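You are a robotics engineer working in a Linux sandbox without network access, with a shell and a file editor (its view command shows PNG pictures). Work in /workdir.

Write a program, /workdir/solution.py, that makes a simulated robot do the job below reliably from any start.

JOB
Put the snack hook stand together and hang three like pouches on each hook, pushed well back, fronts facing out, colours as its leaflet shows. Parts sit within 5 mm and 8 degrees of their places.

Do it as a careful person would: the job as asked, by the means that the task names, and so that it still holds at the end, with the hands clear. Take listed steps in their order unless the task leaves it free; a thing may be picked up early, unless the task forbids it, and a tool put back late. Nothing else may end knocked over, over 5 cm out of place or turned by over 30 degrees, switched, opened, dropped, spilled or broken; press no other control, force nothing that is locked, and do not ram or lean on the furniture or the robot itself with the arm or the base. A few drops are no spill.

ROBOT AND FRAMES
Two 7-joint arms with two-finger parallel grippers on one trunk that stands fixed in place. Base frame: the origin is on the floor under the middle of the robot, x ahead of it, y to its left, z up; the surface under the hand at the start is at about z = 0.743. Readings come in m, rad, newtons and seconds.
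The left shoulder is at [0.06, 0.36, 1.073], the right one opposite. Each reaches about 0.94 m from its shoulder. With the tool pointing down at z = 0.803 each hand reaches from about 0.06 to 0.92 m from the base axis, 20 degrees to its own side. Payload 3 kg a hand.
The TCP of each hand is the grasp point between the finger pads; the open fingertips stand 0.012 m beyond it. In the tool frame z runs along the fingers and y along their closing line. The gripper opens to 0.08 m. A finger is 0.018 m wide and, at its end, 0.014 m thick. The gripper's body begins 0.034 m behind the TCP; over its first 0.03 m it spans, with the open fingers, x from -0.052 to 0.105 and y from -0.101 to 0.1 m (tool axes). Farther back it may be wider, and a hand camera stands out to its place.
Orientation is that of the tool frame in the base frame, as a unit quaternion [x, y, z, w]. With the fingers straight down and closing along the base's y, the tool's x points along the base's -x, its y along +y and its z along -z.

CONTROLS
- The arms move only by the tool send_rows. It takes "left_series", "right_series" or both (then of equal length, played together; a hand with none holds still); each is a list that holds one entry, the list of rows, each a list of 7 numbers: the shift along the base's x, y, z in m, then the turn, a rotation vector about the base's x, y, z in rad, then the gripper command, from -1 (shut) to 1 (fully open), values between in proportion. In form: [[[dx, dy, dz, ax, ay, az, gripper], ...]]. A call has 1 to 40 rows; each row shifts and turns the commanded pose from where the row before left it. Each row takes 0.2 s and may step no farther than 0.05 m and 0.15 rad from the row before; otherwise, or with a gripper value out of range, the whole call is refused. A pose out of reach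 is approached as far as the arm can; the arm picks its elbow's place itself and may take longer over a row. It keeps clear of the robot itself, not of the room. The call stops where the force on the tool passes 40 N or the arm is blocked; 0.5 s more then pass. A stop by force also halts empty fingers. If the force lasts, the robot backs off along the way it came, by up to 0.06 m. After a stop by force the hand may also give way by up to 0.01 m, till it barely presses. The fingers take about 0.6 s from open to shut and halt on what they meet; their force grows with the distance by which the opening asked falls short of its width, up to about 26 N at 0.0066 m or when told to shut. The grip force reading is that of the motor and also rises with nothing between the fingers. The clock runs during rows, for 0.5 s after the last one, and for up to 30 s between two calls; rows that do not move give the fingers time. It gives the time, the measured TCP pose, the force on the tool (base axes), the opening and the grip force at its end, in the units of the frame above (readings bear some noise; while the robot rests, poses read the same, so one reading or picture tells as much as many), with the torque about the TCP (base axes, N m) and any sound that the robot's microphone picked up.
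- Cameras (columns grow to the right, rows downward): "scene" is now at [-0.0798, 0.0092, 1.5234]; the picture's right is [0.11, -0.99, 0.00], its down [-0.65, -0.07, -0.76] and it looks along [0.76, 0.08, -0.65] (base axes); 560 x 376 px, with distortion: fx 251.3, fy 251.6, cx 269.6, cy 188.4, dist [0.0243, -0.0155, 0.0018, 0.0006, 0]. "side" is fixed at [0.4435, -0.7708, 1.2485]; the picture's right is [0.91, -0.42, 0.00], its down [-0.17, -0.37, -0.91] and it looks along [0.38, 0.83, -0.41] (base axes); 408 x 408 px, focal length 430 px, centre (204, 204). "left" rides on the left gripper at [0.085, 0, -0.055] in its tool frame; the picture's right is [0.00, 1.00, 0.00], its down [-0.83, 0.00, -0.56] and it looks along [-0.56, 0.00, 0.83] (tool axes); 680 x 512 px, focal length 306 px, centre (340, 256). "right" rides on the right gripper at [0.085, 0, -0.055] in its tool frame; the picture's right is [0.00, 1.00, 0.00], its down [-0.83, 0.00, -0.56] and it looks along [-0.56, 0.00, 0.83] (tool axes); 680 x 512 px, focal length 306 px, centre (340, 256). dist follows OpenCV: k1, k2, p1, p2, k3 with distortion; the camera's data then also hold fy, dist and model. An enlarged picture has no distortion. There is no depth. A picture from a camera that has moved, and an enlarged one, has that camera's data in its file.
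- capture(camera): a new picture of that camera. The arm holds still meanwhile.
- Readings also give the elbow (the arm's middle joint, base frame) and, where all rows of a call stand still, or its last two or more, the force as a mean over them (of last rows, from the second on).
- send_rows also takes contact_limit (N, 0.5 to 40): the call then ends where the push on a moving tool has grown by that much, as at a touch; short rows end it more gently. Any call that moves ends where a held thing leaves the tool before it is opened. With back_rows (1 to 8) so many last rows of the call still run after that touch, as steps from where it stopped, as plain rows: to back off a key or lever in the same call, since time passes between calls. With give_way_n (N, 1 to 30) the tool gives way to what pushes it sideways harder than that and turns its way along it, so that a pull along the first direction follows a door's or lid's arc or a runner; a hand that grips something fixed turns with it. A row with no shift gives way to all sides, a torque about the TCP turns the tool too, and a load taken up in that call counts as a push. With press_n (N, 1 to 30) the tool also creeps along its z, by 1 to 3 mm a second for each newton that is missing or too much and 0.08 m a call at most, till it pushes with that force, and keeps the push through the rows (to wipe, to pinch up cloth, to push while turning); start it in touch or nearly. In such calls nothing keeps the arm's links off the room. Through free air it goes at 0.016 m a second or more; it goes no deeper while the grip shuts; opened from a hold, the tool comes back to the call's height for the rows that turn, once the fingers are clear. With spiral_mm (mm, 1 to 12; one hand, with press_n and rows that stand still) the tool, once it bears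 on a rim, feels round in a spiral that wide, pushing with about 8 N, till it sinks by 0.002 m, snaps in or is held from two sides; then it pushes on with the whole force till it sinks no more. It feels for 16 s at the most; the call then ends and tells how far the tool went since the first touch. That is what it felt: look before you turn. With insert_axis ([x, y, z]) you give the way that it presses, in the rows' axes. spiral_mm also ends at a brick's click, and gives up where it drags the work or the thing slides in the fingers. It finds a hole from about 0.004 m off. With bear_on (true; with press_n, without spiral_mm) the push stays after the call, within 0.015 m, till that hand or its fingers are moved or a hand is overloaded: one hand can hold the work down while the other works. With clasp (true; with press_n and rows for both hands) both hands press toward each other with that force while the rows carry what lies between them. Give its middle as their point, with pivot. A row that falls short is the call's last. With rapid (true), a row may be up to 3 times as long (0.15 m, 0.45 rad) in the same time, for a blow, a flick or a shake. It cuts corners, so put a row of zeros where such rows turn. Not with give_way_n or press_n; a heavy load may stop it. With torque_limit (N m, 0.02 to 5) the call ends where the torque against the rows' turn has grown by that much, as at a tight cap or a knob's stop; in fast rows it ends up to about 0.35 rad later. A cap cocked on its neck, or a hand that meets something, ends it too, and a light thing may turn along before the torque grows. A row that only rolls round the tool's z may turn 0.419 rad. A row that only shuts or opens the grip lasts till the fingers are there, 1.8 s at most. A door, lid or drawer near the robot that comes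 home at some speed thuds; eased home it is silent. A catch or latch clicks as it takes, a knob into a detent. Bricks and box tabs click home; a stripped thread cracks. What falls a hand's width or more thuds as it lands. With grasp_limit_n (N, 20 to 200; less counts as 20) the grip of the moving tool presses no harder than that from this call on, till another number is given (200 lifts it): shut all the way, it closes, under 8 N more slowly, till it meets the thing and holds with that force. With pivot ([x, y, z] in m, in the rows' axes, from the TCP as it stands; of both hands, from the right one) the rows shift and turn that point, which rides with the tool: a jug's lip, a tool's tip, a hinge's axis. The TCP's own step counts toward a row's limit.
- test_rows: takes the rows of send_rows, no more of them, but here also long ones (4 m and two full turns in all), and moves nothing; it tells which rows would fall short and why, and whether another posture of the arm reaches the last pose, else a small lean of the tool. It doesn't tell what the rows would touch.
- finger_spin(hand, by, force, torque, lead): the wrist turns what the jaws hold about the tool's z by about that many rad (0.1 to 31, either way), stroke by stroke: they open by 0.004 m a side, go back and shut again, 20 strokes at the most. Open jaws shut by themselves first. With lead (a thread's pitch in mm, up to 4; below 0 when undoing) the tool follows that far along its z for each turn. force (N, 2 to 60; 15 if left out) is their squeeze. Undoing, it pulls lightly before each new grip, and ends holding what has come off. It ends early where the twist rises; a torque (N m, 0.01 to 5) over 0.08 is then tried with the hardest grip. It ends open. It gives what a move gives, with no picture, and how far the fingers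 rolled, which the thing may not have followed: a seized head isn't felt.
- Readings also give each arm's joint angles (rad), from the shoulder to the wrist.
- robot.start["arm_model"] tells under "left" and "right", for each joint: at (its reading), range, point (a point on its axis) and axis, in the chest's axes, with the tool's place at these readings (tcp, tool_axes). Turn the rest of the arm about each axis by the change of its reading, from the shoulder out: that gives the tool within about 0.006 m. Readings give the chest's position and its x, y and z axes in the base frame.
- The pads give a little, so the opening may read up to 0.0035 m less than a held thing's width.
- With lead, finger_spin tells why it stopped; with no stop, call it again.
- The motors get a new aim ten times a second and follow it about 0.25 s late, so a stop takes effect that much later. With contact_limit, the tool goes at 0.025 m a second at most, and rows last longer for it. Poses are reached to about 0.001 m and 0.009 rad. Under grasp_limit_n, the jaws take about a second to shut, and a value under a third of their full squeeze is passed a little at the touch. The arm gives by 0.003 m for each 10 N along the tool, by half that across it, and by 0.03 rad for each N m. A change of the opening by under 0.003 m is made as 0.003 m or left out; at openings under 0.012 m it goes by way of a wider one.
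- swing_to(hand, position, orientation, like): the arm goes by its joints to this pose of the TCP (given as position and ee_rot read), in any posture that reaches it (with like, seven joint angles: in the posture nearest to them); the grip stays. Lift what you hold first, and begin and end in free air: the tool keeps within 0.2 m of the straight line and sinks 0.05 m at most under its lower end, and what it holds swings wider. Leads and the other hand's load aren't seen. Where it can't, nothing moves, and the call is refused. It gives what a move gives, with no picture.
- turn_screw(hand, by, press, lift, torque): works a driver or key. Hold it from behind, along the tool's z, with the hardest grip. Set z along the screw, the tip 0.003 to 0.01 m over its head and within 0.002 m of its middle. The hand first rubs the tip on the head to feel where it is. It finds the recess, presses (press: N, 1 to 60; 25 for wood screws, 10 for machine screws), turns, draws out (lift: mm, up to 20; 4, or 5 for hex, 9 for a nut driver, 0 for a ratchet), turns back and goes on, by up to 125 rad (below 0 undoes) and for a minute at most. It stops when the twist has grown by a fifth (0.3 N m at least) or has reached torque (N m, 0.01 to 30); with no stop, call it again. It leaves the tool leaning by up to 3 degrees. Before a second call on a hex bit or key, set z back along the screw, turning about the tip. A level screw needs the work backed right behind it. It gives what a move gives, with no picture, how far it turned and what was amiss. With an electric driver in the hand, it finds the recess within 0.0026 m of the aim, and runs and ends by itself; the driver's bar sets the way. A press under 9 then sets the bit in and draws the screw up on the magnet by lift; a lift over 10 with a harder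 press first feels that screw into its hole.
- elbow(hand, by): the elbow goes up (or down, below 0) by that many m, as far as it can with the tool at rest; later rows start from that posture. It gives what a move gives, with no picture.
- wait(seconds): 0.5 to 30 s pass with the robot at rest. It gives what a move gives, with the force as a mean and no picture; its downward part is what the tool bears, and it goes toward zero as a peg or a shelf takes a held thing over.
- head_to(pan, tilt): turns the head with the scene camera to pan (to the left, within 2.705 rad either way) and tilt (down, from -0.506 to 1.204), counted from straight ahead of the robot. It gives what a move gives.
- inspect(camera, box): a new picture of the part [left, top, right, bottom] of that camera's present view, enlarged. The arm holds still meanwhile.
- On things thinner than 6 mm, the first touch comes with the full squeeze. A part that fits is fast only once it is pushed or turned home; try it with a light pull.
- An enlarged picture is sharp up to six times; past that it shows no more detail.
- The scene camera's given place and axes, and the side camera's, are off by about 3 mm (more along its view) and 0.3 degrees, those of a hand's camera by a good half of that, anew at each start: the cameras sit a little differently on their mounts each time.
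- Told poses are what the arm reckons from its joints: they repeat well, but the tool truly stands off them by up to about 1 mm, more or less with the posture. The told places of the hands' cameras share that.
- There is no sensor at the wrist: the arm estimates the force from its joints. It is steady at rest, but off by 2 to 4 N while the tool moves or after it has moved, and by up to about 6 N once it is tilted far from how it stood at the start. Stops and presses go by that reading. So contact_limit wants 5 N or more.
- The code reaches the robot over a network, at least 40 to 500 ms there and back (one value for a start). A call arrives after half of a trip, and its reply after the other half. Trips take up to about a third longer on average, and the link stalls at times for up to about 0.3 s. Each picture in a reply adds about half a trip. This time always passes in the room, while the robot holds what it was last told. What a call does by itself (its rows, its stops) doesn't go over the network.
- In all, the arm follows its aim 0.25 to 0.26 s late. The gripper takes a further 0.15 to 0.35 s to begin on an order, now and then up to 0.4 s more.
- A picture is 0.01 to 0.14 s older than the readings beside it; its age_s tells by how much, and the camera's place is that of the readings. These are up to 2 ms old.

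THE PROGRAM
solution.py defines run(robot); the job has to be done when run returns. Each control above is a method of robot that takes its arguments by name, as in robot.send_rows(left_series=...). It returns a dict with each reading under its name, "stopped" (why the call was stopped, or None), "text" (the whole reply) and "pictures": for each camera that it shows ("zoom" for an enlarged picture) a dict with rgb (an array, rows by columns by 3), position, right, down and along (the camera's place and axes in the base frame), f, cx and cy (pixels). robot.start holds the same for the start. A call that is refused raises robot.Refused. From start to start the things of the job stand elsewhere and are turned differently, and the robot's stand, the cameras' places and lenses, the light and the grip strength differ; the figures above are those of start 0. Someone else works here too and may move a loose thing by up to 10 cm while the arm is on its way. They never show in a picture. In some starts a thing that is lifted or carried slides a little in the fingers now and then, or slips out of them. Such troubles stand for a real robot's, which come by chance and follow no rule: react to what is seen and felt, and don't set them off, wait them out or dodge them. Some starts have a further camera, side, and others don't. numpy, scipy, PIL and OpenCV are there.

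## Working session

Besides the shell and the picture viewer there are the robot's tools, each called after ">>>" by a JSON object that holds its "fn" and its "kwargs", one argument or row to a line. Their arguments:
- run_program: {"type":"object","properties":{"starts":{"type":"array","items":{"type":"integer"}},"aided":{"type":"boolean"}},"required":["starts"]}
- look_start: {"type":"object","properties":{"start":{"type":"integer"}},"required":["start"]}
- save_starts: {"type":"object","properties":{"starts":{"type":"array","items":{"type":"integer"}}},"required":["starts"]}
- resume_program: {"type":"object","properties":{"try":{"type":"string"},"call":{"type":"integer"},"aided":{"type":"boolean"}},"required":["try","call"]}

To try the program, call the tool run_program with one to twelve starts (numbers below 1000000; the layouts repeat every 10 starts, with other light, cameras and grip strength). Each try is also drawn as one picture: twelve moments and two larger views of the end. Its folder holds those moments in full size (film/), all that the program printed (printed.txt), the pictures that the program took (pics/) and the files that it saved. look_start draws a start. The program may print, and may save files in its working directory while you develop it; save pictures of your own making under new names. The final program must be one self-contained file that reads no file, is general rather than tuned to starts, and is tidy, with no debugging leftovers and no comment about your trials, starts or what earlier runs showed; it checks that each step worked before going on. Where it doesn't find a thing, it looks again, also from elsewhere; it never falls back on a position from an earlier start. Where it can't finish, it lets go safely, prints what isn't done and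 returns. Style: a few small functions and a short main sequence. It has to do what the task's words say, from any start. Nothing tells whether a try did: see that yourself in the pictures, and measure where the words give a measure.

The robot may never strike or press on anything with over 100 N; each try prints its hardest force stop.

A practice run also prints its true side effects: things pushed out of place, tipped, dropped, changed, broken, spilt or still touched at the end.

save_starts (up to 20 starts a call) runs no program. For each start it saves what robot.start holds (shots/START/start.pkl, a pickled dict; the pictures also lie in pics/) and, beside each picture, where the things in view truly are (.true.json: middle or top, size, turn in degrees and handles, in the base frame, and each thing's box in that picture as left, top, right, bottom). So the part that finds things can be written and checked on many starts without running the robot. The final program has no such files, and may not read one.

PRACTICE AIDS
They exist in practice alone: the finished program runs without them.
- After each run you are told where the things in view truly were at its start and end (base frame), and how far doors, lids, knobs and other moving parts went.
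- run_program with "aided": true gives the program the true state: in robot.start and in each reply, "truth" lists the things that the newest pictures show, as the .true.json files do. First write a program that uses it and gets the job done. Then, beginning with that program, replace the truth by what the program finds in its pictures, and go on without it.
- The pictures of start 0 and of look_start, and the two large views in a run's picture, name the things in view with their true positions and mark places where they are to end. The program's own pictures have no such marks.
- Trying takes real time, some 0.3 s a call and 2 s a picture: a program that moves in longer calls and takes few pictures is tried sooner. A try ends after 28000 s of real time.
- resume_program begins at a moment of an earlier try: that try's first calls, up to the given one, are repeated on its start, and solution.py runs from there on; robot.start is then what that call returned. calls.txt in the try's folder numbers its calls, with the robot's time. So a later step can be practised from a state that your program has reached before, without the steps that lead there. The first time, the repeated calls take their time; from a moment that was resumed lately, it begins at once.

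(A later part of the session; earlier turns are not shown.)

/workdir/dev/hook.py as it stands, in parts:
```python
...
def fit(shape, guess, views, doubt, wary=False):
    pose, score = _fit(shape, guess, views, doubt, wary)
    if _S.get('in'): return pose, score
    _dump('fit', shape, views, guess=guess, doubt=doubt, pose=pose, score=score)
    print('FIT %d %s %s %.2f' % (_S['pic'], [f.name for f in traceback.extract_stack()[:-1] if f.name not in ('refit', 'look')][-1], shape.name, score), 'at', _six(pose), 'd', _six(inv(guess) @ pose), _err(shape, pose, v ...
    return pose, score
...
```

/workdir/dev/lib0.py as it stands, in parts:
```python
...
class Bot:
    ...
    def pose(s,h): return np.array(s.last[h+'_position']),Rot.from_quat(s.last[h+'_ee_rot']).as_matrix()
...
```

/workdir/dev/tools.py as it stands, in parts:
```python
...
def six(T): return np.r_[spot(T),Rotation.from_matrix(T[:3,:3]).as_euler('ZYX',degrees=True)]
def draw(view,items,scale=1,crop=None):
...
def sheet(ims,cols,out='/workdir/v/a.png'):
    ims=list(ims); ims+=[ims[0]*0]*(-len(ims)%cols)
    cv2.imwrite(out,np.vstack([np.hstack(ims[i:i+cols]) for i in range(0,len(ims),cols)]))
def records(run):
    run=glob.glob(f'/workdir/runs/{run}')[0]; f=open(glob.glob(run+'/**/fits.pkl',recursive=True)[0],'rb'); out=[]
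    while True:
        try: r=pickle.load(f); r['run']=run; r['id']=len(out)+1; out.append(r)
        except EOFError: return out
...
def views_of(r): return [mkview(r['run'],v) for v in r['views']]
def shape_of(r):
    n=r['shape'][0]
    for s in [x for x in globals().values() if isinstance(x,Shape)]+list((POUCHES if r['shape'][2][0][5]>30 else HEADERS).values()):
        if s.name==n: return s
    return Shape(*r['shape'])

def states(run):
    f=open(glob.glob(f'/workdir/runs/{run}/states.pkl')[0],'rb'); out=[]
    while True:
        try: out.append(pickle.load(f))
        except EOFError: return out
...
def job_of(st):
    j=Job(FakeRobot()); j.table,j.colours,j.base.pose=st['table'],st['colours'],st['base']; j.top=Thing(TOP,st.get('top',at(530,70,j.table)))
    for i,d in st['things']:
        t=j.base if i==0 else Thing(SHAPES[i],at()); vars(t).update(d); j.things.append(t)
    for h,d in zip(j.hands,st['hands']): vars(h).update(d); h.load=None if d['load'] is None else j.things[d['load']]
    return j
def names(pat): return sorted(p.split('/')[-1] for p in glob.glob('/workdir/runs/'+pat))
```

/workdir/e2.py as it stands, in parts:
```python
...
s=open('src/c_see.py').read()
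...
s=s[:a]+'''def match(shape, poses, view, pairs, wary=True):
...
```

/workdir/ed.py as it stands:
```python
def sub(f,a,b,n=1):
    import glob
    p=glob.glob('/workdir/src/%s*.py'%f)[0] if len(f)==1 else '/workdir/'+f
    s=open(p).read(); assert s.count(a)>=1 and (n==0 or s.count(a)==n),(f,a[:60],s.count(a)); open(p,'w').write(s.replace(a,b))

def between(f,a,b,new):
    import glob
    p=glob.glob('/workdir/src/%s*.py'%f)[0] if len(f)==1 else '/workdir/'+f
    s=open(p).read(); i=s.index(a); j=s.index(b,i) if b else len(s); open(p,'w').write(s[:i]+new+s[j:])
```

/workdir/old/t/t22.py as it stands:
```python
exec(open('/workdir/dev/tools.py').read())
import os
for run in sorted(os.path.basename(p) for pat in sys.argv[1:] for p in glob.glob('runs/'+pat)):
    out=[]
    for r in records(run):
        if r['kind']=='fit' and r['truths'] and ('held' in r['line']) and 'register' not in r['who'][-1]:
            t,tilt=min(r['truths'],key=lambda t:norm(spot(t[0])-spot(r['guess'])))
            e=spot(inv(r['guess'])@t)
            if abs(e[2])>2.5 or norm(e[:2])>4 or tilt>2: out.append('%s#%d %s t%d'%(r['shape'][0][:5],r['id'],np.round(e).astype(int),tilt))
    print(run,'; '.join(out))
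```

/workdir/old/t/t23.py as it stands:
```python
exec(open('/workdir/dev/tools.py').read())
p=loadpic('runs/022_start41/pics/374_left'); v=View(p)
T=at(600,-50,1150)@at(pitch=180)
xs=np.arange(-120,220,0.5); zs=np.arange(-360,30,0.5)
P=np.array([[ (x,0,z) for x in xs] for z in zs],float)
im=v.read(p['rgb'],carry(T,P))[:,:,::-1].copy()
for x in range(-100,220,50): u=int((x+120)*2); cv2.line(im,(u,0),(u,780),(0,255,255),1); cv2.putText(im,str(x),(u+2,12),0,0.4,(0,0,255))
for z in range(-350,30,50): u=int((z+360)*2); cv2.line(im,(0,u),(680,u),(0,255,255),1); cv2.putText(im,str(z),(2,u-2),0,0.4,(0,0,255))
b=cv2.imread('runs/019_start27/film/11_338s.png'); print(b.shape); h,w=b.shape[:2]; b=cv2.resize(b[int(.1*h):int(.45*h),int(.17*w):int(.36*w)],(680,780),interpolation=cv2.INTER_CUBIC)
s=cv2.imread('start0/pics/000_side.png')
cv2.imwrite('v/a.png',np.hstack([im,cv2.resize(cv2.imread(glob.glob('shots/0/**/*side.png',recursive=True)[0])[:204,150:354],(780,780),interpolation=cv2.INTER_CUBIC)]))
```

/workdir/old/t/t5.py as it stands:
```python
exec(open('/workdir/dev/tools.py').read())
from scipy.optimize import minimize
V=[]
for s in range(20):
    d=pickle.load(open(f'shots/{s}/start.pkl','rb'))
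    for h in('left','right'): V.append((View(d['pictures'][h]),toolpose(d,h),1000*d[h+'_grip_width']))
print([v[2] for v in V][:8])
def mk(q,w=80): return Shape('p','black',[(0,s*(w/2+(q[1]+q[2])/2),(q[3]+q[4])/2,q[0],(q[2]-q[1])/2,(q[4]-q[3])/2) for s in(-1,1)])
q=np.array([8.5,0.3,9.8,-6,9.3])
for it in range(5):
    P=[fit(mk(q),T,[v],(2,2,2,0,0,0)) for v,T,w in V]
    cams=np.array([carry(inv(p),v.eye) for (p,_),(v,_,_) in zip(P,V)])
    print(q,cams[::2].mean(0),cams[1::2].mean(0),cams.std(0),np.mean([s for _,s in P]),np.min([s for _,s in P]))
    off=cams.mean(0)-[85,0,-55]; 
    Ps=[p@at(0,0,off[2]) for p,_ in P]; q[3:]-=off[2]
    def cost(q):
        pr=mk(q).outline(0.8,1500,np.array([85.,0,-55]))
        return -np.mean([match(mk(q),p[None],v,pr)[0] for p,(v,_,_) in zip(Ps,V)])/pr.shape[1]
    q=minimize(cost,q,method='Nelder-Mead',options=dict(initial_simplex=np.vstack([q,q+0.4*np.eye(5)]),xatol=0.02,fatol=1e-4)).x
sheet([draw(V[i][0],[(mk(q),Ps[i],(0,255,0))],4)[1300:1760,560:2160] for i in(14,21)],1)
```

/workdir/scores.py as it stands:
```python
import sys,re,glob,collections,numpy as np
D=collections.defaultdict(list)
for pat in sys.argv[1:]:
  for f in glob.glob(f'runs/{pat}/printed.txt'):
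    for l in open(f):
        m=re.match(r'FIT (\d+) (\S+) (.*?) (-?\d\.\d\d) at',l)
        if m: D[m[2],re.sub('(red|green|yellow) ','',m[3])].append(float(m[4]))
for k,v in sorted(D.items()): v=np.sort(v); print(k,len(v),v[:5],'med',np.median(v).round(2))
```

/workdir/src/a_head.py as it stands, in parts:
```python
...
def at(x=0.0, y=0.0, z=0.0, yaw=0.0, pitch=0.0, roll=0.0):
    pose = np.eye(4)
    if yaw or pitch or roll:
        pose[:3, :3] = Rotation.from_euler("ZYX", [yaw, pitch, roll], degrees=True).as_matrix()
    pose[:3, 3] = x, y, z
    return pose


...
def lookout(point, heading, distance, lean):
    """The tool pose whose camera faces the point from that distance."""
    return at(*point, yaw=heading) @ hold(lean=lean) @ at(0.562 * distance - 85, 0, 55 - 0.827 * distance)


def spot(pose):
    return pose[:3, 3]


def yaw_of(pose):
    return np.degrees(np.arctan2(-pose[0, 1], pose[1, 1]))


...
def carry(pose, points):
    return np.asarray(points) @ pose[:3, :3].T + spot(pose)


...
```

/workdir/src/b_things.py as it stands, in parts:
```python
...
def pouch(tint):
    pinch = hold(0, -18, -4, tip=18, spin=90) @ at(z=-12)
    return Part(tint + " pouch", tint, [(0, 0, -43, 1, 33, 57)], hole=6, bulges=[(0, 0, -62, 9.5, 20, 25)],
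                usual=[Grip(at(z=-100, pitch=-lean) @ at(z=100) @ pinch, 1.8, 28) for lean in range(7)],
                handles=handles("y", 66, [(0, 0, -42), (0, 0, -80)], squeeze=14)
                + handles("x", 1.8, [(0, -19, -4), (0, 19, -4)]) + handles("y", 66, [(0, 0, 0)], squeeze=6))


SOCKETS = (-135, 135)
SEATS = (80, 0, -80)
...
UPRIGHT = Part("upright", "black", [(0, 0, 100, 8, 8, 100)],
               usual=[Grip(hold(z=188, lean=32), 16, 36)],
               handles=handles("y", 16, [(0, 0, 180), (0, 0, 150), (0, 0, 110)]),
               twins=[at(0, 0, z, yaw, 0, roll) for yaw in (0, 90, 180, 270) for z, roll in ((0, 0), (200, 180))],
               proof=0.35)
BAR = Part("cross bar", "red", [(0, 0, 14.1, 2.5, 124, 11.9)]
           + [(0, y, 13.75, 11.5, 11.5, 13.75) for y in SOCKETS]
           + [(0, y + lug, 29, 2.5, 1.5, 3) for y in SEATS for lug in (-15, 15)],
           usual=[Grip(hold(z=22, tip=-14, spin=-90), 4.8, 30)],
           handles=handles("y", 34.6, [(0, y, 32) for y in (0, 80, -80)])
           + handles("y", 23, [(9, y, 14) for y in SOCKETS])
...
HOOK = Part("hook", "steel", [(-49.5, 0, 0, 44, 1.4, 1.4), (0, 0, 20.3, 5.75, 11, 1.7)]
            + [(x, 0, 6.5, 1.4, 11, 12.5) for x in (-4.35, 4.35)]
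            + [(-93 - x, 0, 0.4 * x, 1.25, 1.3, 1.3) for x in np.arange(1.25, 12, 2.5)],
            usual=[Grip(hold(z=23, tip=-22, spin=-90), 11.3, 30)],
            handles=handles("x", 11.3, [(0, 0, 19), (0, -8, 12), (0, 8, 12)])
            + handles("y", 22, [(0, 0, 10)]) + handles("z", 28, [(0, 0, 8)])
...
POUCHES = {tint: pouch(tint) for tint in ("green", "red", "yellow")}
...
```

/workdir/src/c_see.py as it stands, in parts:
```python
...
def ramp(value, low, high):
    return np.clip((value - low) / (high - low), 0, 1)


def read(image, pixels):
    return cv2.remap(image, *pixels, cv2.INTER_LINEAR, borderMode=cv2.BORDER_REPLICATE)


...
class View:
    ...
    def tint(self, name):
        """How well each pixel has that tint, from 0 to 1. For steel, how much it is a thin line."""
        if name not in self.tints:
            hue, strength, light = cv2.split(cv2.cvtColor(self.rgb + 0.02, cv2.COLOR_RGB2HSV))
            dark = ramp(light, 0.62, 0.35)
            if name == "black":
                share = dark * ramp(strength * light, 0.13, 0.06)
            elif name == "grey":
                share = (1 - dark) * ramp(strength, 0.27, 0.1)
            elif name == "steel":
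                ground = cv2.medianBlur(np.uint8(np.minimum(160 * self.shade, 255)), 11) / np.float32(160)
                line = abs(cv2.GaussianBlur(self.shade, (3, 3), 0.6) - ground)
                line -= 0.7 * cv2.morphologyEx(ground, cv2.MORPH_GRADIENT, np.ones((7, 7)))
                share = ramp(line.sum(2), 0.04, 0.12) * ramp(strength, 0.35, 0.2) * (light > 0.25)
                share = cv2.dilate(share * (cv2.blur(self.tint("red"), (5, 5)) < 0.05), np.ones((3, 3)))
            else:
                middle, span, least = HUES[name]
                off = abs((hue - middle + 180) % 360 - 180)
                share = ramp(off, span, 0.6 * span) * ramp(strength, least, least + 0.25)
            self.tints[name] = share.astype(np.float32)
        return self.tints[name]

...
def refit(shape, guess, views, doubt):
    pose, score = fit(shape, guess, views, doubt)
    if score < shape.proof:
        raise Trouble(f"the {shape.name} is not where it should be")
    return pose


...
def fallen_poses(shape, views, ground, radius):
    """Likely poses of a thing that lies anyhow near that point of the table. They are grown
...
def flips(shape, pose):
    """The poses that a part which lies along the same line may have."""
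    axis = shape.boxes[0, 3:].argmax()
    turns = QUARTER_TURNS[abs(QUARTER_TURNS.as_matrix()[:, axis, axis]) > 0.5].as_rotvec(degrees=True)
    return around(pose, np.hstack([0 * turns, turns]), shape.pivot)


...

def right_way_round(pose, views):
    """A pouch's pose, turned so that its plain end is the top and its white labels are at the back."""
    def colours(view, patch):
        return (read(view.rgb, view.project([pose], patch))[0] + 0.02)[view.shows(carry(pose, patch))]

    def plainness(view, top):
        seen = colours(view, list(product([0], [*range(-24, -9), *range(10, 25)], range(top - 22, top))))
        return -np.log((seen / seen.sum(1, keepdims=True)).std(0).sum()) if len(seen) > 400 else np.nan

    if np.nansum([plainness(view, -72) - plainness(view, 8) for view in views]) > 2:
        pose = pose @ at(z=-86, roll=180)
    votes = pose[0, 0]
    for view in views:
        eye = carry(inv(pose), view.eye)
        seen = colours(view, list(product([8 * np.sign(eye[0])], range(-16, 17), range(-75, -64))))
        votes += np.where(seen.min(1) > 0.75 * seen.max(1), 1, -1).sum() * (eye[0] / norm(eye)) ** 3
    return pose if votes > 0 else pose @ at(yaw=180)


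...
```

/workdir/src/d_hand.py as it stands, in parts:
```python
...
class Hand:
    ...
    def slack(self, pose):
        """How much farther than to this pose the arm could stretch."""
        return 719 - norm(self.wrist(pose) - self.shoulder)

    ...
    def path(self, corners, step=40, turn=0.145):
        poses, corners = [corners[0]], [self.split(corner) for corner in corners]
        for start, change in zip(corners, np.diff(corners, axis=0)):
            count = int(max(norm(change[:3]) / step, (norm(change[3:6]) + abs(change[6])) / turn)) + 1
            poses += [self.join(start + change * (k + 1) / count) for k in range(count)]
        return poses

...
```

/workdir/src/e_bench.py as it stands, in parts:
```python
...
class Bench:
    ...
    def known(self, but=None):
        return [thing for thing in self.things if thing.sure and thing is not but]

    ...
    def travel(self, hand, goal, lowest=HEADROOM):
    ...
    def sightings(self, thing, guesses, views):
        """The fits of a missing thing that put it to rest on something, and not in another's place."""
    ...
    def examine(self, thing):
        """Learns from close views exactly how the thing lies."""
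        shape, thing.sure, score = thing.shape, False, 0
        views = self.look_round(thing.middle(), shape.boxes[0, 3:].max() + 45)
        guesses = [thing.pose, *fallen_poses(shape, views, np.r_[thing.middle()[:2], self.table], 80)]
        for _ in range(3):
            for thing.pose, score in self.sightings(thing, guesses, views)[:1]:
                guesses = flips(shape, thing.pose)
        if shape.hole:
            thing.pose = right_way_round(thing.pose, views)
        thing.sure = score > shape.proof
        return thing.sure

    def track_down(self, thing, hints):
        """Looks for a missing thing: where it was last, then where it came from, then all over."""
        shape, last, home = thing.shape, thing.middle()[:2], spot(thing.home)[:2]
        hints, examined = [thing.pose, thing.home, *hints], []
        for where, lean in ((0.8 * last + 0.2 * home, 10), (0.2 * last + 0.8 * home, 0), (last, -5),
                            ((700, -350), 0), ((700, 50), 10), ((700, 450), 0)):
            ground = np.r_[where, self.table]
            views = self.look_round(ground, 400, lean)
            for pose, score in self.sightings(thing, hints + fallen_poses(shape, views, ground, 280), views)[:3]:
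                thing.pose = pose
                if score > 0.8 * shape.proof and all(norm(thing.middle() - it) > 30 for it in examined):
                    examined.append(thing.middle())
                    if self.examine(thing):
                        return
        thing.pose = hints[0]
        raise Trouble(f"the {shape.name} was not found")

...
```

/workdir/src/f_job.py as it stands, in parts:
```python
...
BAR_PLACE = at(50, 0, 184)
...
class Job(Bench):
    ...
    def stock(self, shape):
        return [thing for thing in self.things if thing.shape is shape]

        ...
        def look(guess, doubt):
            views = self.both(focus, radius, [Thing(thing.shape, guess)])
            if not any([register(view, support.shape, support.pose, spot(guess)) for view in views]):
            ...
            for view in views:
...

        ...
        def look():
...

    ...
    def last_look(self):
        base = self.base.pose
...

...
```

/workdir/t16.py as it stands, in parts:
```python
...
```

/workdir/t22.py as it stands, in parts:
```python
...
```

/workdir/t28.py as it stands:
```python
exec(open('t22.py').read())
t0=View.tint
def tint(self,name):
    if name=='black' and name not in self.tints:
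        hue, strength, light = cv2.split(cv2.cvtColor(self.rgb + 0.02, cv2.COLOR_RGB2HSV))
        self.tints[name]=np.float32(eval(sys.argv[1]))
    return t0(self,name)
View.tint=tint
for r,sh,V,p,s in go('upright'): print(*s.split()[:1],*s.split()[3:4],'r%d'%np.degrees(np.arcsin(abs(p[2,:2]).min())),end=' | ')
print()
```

```bash
cd /workdir && E1='ramp(light,.85,.45)*ramp(strength*light,.16,.08)'
E2='np.maximum(ramp(light,.8,.45)*ramp(strength*light,.14,.07),ramp(light,.45,.25)*ramp(strength*light,.25,.15))'
E0='ramp(light,.62,.35)*ramp(strength*light,.13,.06)'
E3='ramp(light,.85,.45)*ramp(strength*light,.13,.06)'
(python t28.py "$E1"; python t28.py "$E0") > o1.txt 2>&1 &
(python t28.py "$E2"; python t28.py "$E3") > o2.txt 2>&1; wait; cat o1.txt o2.txt
```

```text
51:33 0.54:1/25 r7 | 73:41 0.57:1/0 r1 | 73:44 0.56:3/0 r28 | 73:50 0.60:0/0 r1 | 60:39 0.56:2/0 r0 | 60:45 0.58:2/0 r2 | 60:48 0.79:2/179 r0 | 60:71 0.65:1/16 r6 | 60:74 0.80:1/0 r0 | 62:22 0.67:2/0 r4 | 62:25 0.73:2/0 r1 | 62:28 0.86:-- r0 | 62:57 0.87:1/0 r0 | 65:27 0.55:3/0 r8 | 65:33 0.66:4/0 r9 | 65:36 0.58:4/0 r7 | 65:41 0.55:2/0 r5 | 67:24 0.63:1/0 r0 | 67:50 0.79:3/0 r0 | 
51:33 0.58:1/25 r20 | 73:41 0.56:1/0 r3 | 73:44 0.61:1/0 r3 | 73:50 0.67:1/0 r0 | 60:39 0.64:3/0 r32 | 60:45 0.64:2/0 r4 | 60:48 0.72:2/179 r0 | 60:71 0.69:2/16 r3 | 60:74 0.69:2/0 r0 | 62:22 0.71:2/0 r2 | 62:25 0.79:2/0 r1 | 62:28 0.74:-- r0 | 62:57 0.81:1/0 r0 | 65:27 0.22:5/1 r10 | 65:33 0.39:6/0 r9 | 65:36 0.31:4/0 r10 | 65:41 0.34:3/1 r6 | 67:24 0.42:2/0 r0 | 67:50 0.73:3/0 r0 | 
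51:33 0.53:1/25 r13 | 73:41 0.54:4/1 r12 | 73:44 0.53:0/0 r5 | 73:50 0.57:1/0 r0 | 60:39 0.57:2/0 r0 | 60:45 0.59:2/0 r2 | 60:48 0.79:2/179 r0 | 60:71 0.65:1/16 r7 | 60:74 0.80:1/0 r0 | 62:22 0.70:2/0 r4 | 62:25 0.74:2/0 r1 | 62:28 0.86:-- r0 | 62:57 0.89:1/0 r0 | 65:27 0.51:4/0 r8 | 65:33 0.63:5/0 r9 | 65:36 0.54:4/0 r9 | 65:41 0.56:2/0 r4 | 67:24 0.60:2/0 r0 | 67:50 0.79:3/0 r0 | 
51:33 0.58:1/25 r20 | 73:41 0.59:2/0 r1 | 73:44 0.62:0/0 r2 | 73:50 0.67:1/0 r0 | 60:39 0.56:2/0 r0 | 60:45 0.58:2/0 r1 | 60:48 0.79:2/179 r0 | 60:71 0.65:1/16 r4 | 60:74 0.79:1/0 r0 | 62:22 0.70:3/0 r3 | 62:25 0.76:2/0 r1 | 62:28 0.85:-- r0 | 62:57 0.84:1/0 r0 | 65:27 0.53:3/1 r10 | 65:33 0.67:5/0 r10 | 65:36 0.57:4/0 r10 | 65:41 0.55:2/0 r4 | 67:24 0.59:2/0 r0 | 67:50 0.77:3/0 r0 | 
```

```bash
cd /workdir && python - <<'EOF'
from ed import *
sub('c','''            dark = ramp(light, 0.62, 0.35)
            if name == "black":
                share = dark * ramp(strength * light, 0.13, 0.06)
            elif name == "grey":
                share = (1 - dark) * ramp(strength, 0.27, 0.1)
''','''            if name == "black":
                share = ramp(light, 0.85, 0.45) * ramp(strength * light, 0.15, 0.07)
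            elif name == "grey":
                share = ramp(light, 0.35, 0.62) * ramp(strength, 0.27, 0.1)
''')
sub('c','''def right_way_round(pose, views):''','''def face_down(pose):
    """An upright's pose, rolled onto a face if it lies."""
    return pose @ at(yaw=np.degrees(np.arctan2(pose[2, 1], pose[2, 0]))) if abs(pose[2, 2]) < 0.5 else pose


def right_way_round(pose, views):''')
sub('e','''            thing.pose = right_way_round(thing.pose, views)
''','''            thing.pose = right_way_round(thing.pose, views)
        if shape is UPRIGHT:
            thing.pose = face_down(thing.pose)
''')
sub('e','''            for pose, score in self.sightings(thing, hints + fallen_poses(shape, views, ground, 280), views)[:3]:
                thing.pose = pose
''','''            likely = self.sightings(thing, hints + fallen_poses(shape, views, ground, 280), views)[:3]
            guesses = [flip for pose, _ in likely for flip in flips(shape, pose)]
            for thing.pose, score in self.sightings(thing, guesses, views):
''')
EOF
cat t5.py | head -30; (timeout 550 python t22.py pouch > o1.txt 2>&1 &) ; python scores.py '0[23]*' | head -40; sleep 1
```

```text
exec(open('/workdir/dev/tools.py').read())
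MID={'upright':(0,0,100),'cross bar':(0,0,16),'hook':(-50,0,8)}
SETS=dict(track='34:69 43:64 50:58 50:73 50:78 55:50 57:58 57:67 59:60 54:61 59:72 41:112 50:98 50:127 50:276 50:295 50:305 54:97 54:105 54:119 54:160 54:179 54:226 54:258 58:121 58:149 58:161 58:167 58:200 51:32 53:38 52:58 34:38',
 exam='43:65 50:74 50:79 50:80 55:51 55:52 57:59 57:68 59:61 41:113 50:99 50:128 50:290 50:296 50:307 54:106 54:120 54:161 54:180 54:227 58:122 58:150 58:168 58:201 51:33 52:59')
if sys.argv[0]=='t5.py':
  for k,L in SETS.items():
    out=[]
    for a in L.split():
        s,i=a.split(':'); run=('029' if int(s)<50 else '030')+'_start'+s; r=records(run)[int(i)-1]; V=views_of(r)
        for v,w in zip(r['views'],V): v['meta']=dict(v['meta'],rgb=np.round(w.rgb*v['white']).astype(np.uint8))
        r['tag']=a; out.append(r)
    pickle.dump(out,open(k+'.pkl','wb'))
  print([t for t in r['views'][0]['truth'] if 'cross' in t['name']])
def load(k,kind=''):
    for r in pickle.load(open('/workdir/'+k+'.pkl','rb')):
        if kind not in r['shape'][0] and r['tag'] not in kind: continue
        sh=shape_of(r); mid=MID.get(sh.name,(0,0,-43)); byname={s.name:s for s in SHAPES}
        V=[View(v['meta'],v['shift'],v['white'],[Thing(byname.get(s[0]) or Shape(*s),q) for s,q in v['screens']]) for v in r['views']]
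        known=[carry(q,mid) for s,q in r['views'][0]['screens'] if s[0]==sh.name]
        T=[t for t in r['truths'] if all(norm(t[2]-k)>12 for k in known) and r['table']-5<t[2][2]<r['table']+220]
        yield r,sh,V,T,mid
('calibrate', 'finger pad') 63 [0.39 0.62 0.73 0.74 0.74] med 0.77
('draw_base_near', 'base') 80 [0.43 0.57 0.57 0.58 0.59] med 0.72
('find_parts', 'hook') 78 [0.69 0.7  0.71 0.72 0.72] med 0.81
('find_parts', 'upright') 64 [0.   0.01 0.01 0.01 0.01] med 0.82
('green', 'pouch') 72 [0.35 0.36 0.37 0.38 0.39] med 0.53
("hook's", 'tip') 141 [0.65 0.68 0.68 0.7  0.7 ] med 0.82
('last_look', 'pouch') 12 [0.32 0.33 0.34 0.35 0.36] med 0.36
('pair', 'of uprights') 16 [0.18 0.22 0.22 0.23 0.31] med 0.5
('pick', 'cross bar') 21 [0.53 0.63 0.65 0.65 0.65] med 0.75
('pick', 'hook') 55 [0.67 0.69 0.72 0.73 0.73] med 0.83
('pick', 'pouch') 110 [0.01 0.05 0.27 0.27 0.29] med 0.49
('pick', 'upright') 50 [0.71 0.75 0.76 0.8  0.8 ] med 0.9
('push_back', 'pouch') 77 [0.02 0.05 0.11 0.11 0.21] med 0.55
('rake_base', 'base') 26 [0.54 0.63 0.66 0.68 0.68] med 0.74
('red', 'pouch') 71 [0.37 0.38 0.38 0.38 0.38] med 0.54
('register', 'base') 202 [0.   0.02 0.11 0.11 0.12] med 0.8
('register', 'cross bar') 172 [0.48 0.51 0.51 0.52 0.52] med 0.7
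('register', 'pair of uprights') 78 [-0.01 -0.   -0.   -0.   -0.  ] med 0.47
('seat', 'cross bar') 39 [0.25 0.35 0.59 0.61 0.64] med 0.72
('seat', 'hook') 86 [0.72 0.74 0.75 0.76 0.76] med 0.82
('seat', 'upright') 100 [0.64 0.65 0.68 0.68 0.69] med 0.85
('slide_base', 'base') 15 [0.5  0.56 0.56 0.57 0.59] med 0.64
('survey', 'base') 351 [0.36 0.37 0.37 0.37 0.38] med 0.73
('thread', "hook's tip") 176 [0.42 0.44 0.45 0.48 0.51] med 0.84
('thread', 'pouch') 103 [0. 0. 0. 0. 0.] med 0.59
('yellow', 'pouch') 69 [0.28 0.37 0.38 0.39 0.39] med 0.53
```

```bash
cd /workdir && cat > t31.py <<'EOF'
exec(open('/workdir/dev/tools.py').read())
ims=[]
for run in names('0[23]*'):
    if not os.path.exists(f'runs/{run}/states.pkl'): continue
    R=[r for r in records(run) if 'last_look' in r['who']]
    if not R: continue
    j=job_of(states(run)[-1])
    for r in R[:3]:
        v=views_of(r)[0]; sh=shape_of(r)
        p0,s0=fit(sh,r['guess'],[v],r['doubt'])
        front=min(j.stock(sh),key=lambda t:norm(spot(t.pose-r['guess'])))
        v.screens=v.screens+j.known(front)
        p1,s1=fit(sh,front.pose,[v],r['doubt'])
        print(run,sh.name,'%.2f %.2f'%(s0,s1),six(inv(front.pose)@p1))
    ims.append(draw(v,[(sh,p1,(255,0,255))]))
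sheet(ims[:2],2)
EOF
python t31.py
```

```text
029_start34 green pouch 0.36 0.65 [-0.55  2.46  0.5  -3.95  1.02 -2.95]
029_start34 red pouch 0.48 0.61 [-1.33  1.15 -1.53  2.4  -1.65 -1.97]
029_start34 yellow pouch 0.32 0.64 [-0.59 -2.15  2.    0.67  1.34  1.63]
029_start41 green pouch 0.34 0.65 [-0.68  2.74  0.15 -3.47  0.2  -3.04]
029_start41 red pouch 0.36 0.62 [ 0.42  1.51 -2.11  0.06 -1.38 -2.21]
029_start41 yellow pouch 0.43 0.74 [0.64 0.07 0.82 0.48 0.7  0.5 ]
029_start48 green pouch 0.35 0.65 [-0.83  1.69 -0.47 -5.39  1.04 -3.48]
029_start48 red pouch 0.48 0.61 [-2.24  0.68 -1.11  0.44 -1.2  -2.19]
029_start48 yellow pouch 0.34 0.68 [-1.29 -1.71  0.64 -0.13  0.53  1.15]
033_start70 green pouch 0.37 0.69 [ 1.81  0.76  0.61 -3.81  0.44 -3.41]
033_start70 red pouch 0.39 0.65 [-0.84 -1.11 -2.31 -0.11 -1.76  0.54]
033_start70 yellow pouch 0.39 0.73 [-0.21 -0.9   0.63  1.41  0.34  0.95]
```

View /workdir/v/a.png

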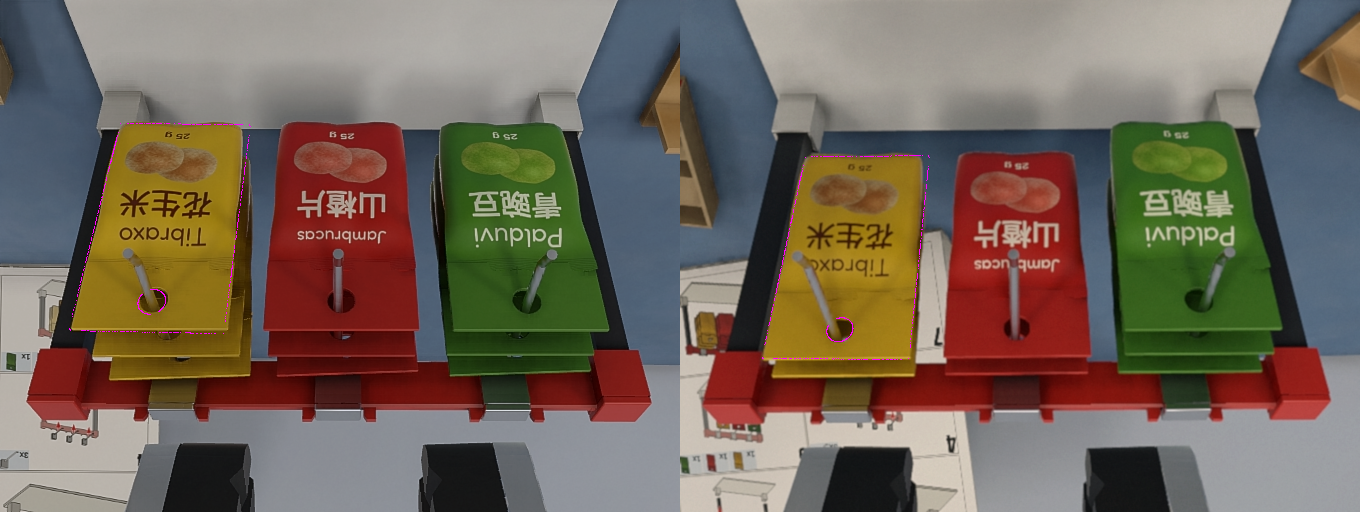

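```bash
cd /workdir && python - <<'EOF'
from ed import *
between('f','    def last_look(self):','    def free_fingers','''    def last_look(self):
        middle = carry(self.base.pose, (0, 0, 150))
        self.travel(self.left, lookout(middle, yaw_of(self.base.pose), 330, 25))
        for shape in POUCHES.values():
            front = min(self.stock(shape), key=lambda pouch: spot(pouch.pose)[0])
            refit(shape, front.pose, [self.left.look(middle, 120, self.known(front))], (3, 2, 2, 2, 2, 3))

''')
EOF
sleep 420; cat o1.txt
```

```text
41:113 red True 0.40:152/37 0.39:152/10 0.39:152/10 0.34:153/38 true tilt 66
50:99 gre True 0.56:1/1 0.54:1/1 0.44:2/13 0.42:0/13 true tilt 96
50:128 red False 0.00:4/1 0.00:4/1 0.00:4/0 0.00:4/0 true tilt 91
50:290 red False  true tilt 88
50:296 yel True 0.45:3/1 0.44:2/0 0.39:2/3 0.38:2/3 true tilt 88
50:307 gre False  true tilt 84
54:106 gre True 0.64:3/1 0.63:3/1 0.53:4/11 0.53:3/11 true tilt 95
54:120 red True 0.45:0/4 0.42:1/4 0.35:1/90 0.34:1/91 true tilt 43
54:161 gre True 0.56:2/1 0.56:2/1 0.49:2/2 0.46:2/2 true tilt 88
54:180 red True 0.55:1/1 0.54:1/1 0.51:1/13 0.47:1/13 true tilt 96
54:227 gre False  true tilt 91
58:122 gre True 0.52:1/2 0.52:1/2 0.42:1/177 0.41:1/177 true tilt 0
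58:150 red False 0.20:236/78 0.18:238/79 0.12:239/86 0.12:239/87 true tilt 95
58:168 gre True 0.55:1/1 0.53:1/1 0.44:1/11 0.43:1/12 true tilt 95
58:201 gre False  true tilt 88
```

```bash
cd /workdir && python t16.py '033*' pouch; cat t23.py; python t23.py '41:113 50:128 50:290 50:307 54:227 58:150 58:201'
```

```text
track 70:116 70:128 70:143 70:155 70:167 70:179 70:199 exam 70:117 70:129 70:132 70:144 70:156 70:168 70:180 70:183 70:200 
track 71:78 71:97 71:117 71:123 exam 71:79 71:98 71:101 71:118 71:124 71:127 71:130 71:133 71:136 71:141 71:144 71:147 71:150 71:173 71:176 71:179 71:182 71:187 71:190 71:193 71:196 71:201 71:204 71:207 71:210 71:215 71:218 71:221 71:224 
track exam 
track 76:110 76:114 76:115 76:116 76:126 76:127 76:130 76:134 76:135 76:136 76:143 76:144 76:147 76:148 76:149 76:153 76:163 76:164 76:175 76:179 76:180 76:181 76:188 76:189 76:192 76:196 76:197 76:201 76:208 76:209 76:212 76:213 76:214 76:215 76:219 exam 76:111 76:117 76:120 76:123 76:131 76:137 76:140 76:150 76:154 76:157 76:160 76:176 76:182 76:185 76:193 76:198 76:202 76:205 76:216 76:220 
exec(open('t22.py').read())
ims=[]
for r,sh,V,p,s in go(sys.argv[1]):
    print(s)
    for v in V: v.screens=[]; ims.append(draw(v,[(sh,p,(0,255,0))],1,(470,300)) if len(sys.argv)<3 else cv2.resize(draw(v,[(sh,p,(0,255,0))]),(470,354),interpolation=cv2.INTER_AREA))
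sheet(ims,3)
41:113 red True 0.40:152/37 0.39:152/10 0.39:152/10 0.34:153/38 true tilt 66
50:128 red False 0.00:4/1 0.00:4/1 0.00:4/0 0.00:4/0 true tilt 91
50:290 red False  true tilt 88
50:307 gre False  true tilt 84
54:227 gre False  true tilt 91
58:150 red False 0.20:236/78 0.18:238/79 0.12:239/86 0.12:239/87 true tilt 95
58:201 gre False  true tilt 88
```

View /workdir/v/a.png

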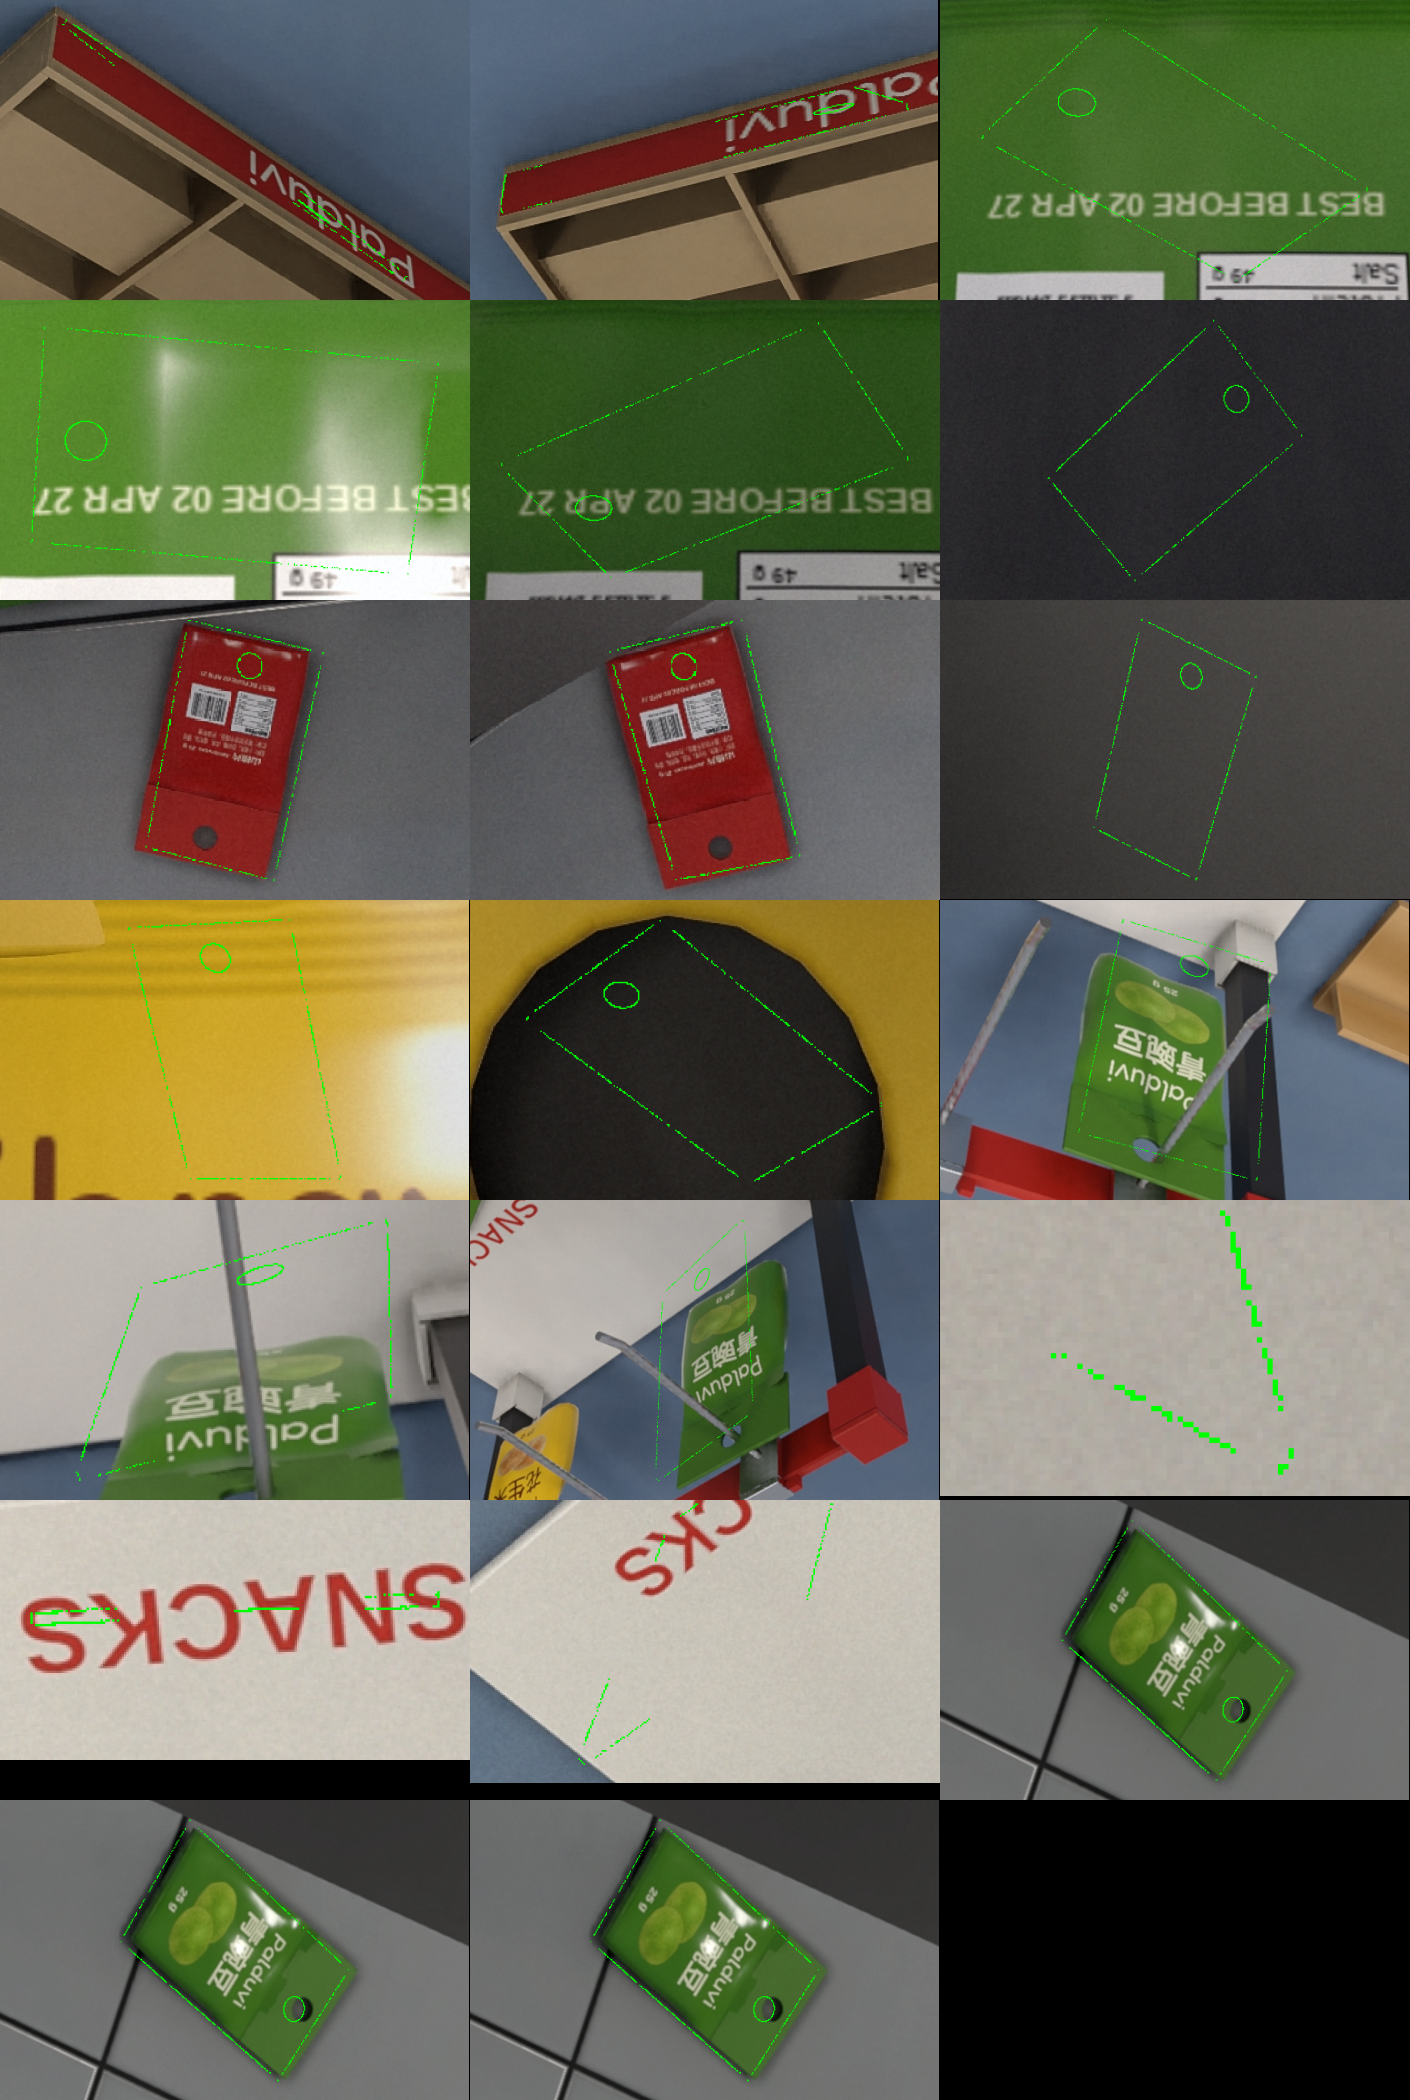

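```bash
cd /workdir && grep -H "left the tool" runs/0[23]*/printed.txt | grep "^runs.*  #" | sed -E 's/runs.([0-9]*)_start([0-9]*).printed.txt: */\1:\2 /; s/ F\[.*STOP//; s/  */ /g' | cut -c1-110 | grep -v INJ; cat > t32.py <<'EOF'
exec(open('/workdir/dev/tools.py').read())
for run in names('0[23]*'):
    if not os.path.exists(f'runs/{run}/states.pkl'): continue
    S=states(run)
    if len(S)<6: continue
    j=job_of(S[-1]); b=j.base.pose
    work = ((j.left, at(50, SOCKETS[0], 8), UPRIGHT), (j.left, BAR_PLACE, BAR),(j.left, BAR_PLACE @ at(0, SEATS[2], 8), HOOK), (j.right, at(-32, SEATS[0], 182), POUCHES["red"]))
    print(run,six(S[2]['base'])[[0,1,3]].round(),six(b)[[0,1,3]].round(),[round(h.slack(b@p@s.usual[0].pose)) for h,p,s in work])
EOF
python t32.py
```

```text
021:44 #144 219s L _run_code/fetch_bar/move n4 p[572.2 119.5 790. ] !!stopped in row 4 (left hand): the held t
021:44 #145 220s L travel/travel/move n6 p[571.9 119.5 798.6] !!stopped in row 1 (left hand): the held thing l
021:47 #272 383s R _run_code/hang_pouch/move n4 p[584. 33.7 949.3] !!stopped in row 4 (right hand): the held t
025:47 #11 384s R _run_module_as_main/_run_code/move n8 p[ 602. -200.4 961.9] !!stopped in row 8 (right hand):
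029:34 #135 200s L shift/put_down/travel n2 p[845.9 477.4 869.5] !!stopped in row 2 (left hand): the held thin
029:34 #284 432s L mount/seat/travel n10 p[ 729.8 398. 1034.9] !!stopped in row 1 (left hand): the held thing 
029:34 #403 610s R fetch/pick/rise n5 p[ 661.2 -272.6 901. ] !!stopped in row 5 (right hand): the held thing l
029:41 #352 627s R fetch/pick/rise n5 p[ 755. -238.8 889.8] !!stopped in row 5 (right hand): the held thing le
029:41 #575 998s R hang_pouch/thread/travel n3 p[ 848.5 -329.8 979.5] !!stopped in row 3 (right hand): the hel
029:43 #250 414s L mount/seat/travel n10 p[ 736.1 203.9 1028.3] !!stopped in row 8 (left hand): the held thing
030:50 #1610 3372s R examine/look_round/stand_aside n1 p[ 474.9 158.9 1007.2] !!stopped in row 1 (left hand): 
030:50 #1976 4228s R examine/look_round/travel n1 p[ 41.1 85.8 757.8] !!stopped in row 1 (right hand): the hel
030:54 #158 263s L fetch/pick/rise n5 p[732.7 606.1 992.6] !!stopped in row 5 (left hand): the held thing left
030:54 #518 859s R hang_pouch/thread/trim n3 p[641.1 177.2 941.9] !!stopped in row 3 (right hand): the held th
030:54 #823 1515s L look_round/travel/stand_aside n13 p[ 519.2 520.1 1107.1] !!stopped in row 13 (left hand): 
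030:54 #944 1785s L examine/look_round/travel n10 p[ 542.2 248.4 1095.6] !!stopped in row 7 (left hand): the h
030:54 #1323 2656s R track_down/look_round/travel n7 p[ 543.8 -172.9 1062.3] !!stopped in row 4 (right hand): 
030:54 #1365 2746s L overlook/travel/stand_aside n6 p[ 549. 145.8 1032.2] !!stopped in row 6 (left hand): the 
030:58 #114 208s L mount/seat/travel n20 p[ 693.3 -59.3 1033.5] !!stopped in row 16 (left hand): the held thin
030:58 #213 395s L mount/seat/travel n7 p[ 794.4 346.4 1033.7] !!stopped in row 7 (left hand): the held thing 
030:58 #556 1043s R fetch/travel/stand_aside n23 p[ 563.1 11.5 1073.4] !!stopped in row 5 (right hand): the he
030:58 #996 2142s R fetch/pick/grip n3 p[ 519.2 -519.9 1109.5] !!stopped in row 2 (right hand): the held thing
032:67 #747 995s R make_ready/shift/rise n5 p[689.3 84. 777.8] !!stopped in row 2 (right hand): the held thing
033:73 #112 165s L mount/fetch/travel n19 p[719.6 62.9 993. ] !!stopped in row 17 (left hand): the held thing 
026_start41 [783.  34.  -3.] [726.  37.  -2.] [43, 35, 16, 59]
026_start43 [814. 143.   8.] [721. 131.   8.] [77, 79, 58, 12]
029_start34 [808. 139.   0.] [717. 134.   8.] [81, 83, 62, 13]
029_start41 [783.  34.  -3.] [731.  37.  -2.] [40, 30, 12, 55]
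029_start43 [814. 143.   8.] [721. 131.   8.] [76, 78, 57, 12]
029_start48 [794. -19.   9.] [661. -42.   3.] [31, 66, 37, 156]
030_start50 [741. 129.  -1.] [714. 127.   1.] [97, 77, 61, 18]
030_start51 [782.  33.  -3.] [725.  37.  -2.] [44, 36, 17, 60]
030_start52 [718.  16.   1.] [718.  16.   1.] [31, 38, 15, 78]
030_start53 [815. 142.   8.] [752.  88.  13.] [17, 44, 16, 13]
030_start54 [810. 139.  -0.] [715. 136.   7.] [85, 84, 64, 13]
030_start55 [656. 125.   2.] [656. 125.   2.] [142, 133, 116, 65]
030_start57 [711.  60.  17.] [711.  60.  17.] [27, 79, 46, 63]
030_start58 [793. -22.   8.] [648. -50.   5.] [31, 75, 44, 171]
030_start59 [783.   2.  -8.] [714.  10.  -5.] [42, 32, 13, 82]
032_start60 [741. 128.  -2.] [722. 113.  -1.] [86, 63, 48, 19]
032_start62 [720.  16.   1.] [720.  15.   0.] [30, 35, 13, 76]
032_start65 [750. 130.   6.] [743.  87.   1.] [50, 40, 21, 19]
032_start67 [709.  61.  16.] [711.  61.  16.] [29, 79, 46, 62]
033_start70 [740. 127.  -1.] [693. 154.   3.] [123, 106, 90, 18]
033_start71 [782.  34.  -3.] [736.  54.  -3.] [48, 31, 14, 42]
033_start73 [814. 142.   8.] [716. 129.   7.] [82, 82, 62, 17]
033_start76 [769.  26.  -2.] [729.  53.  -0.] [47, 38, 20, 48]
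```

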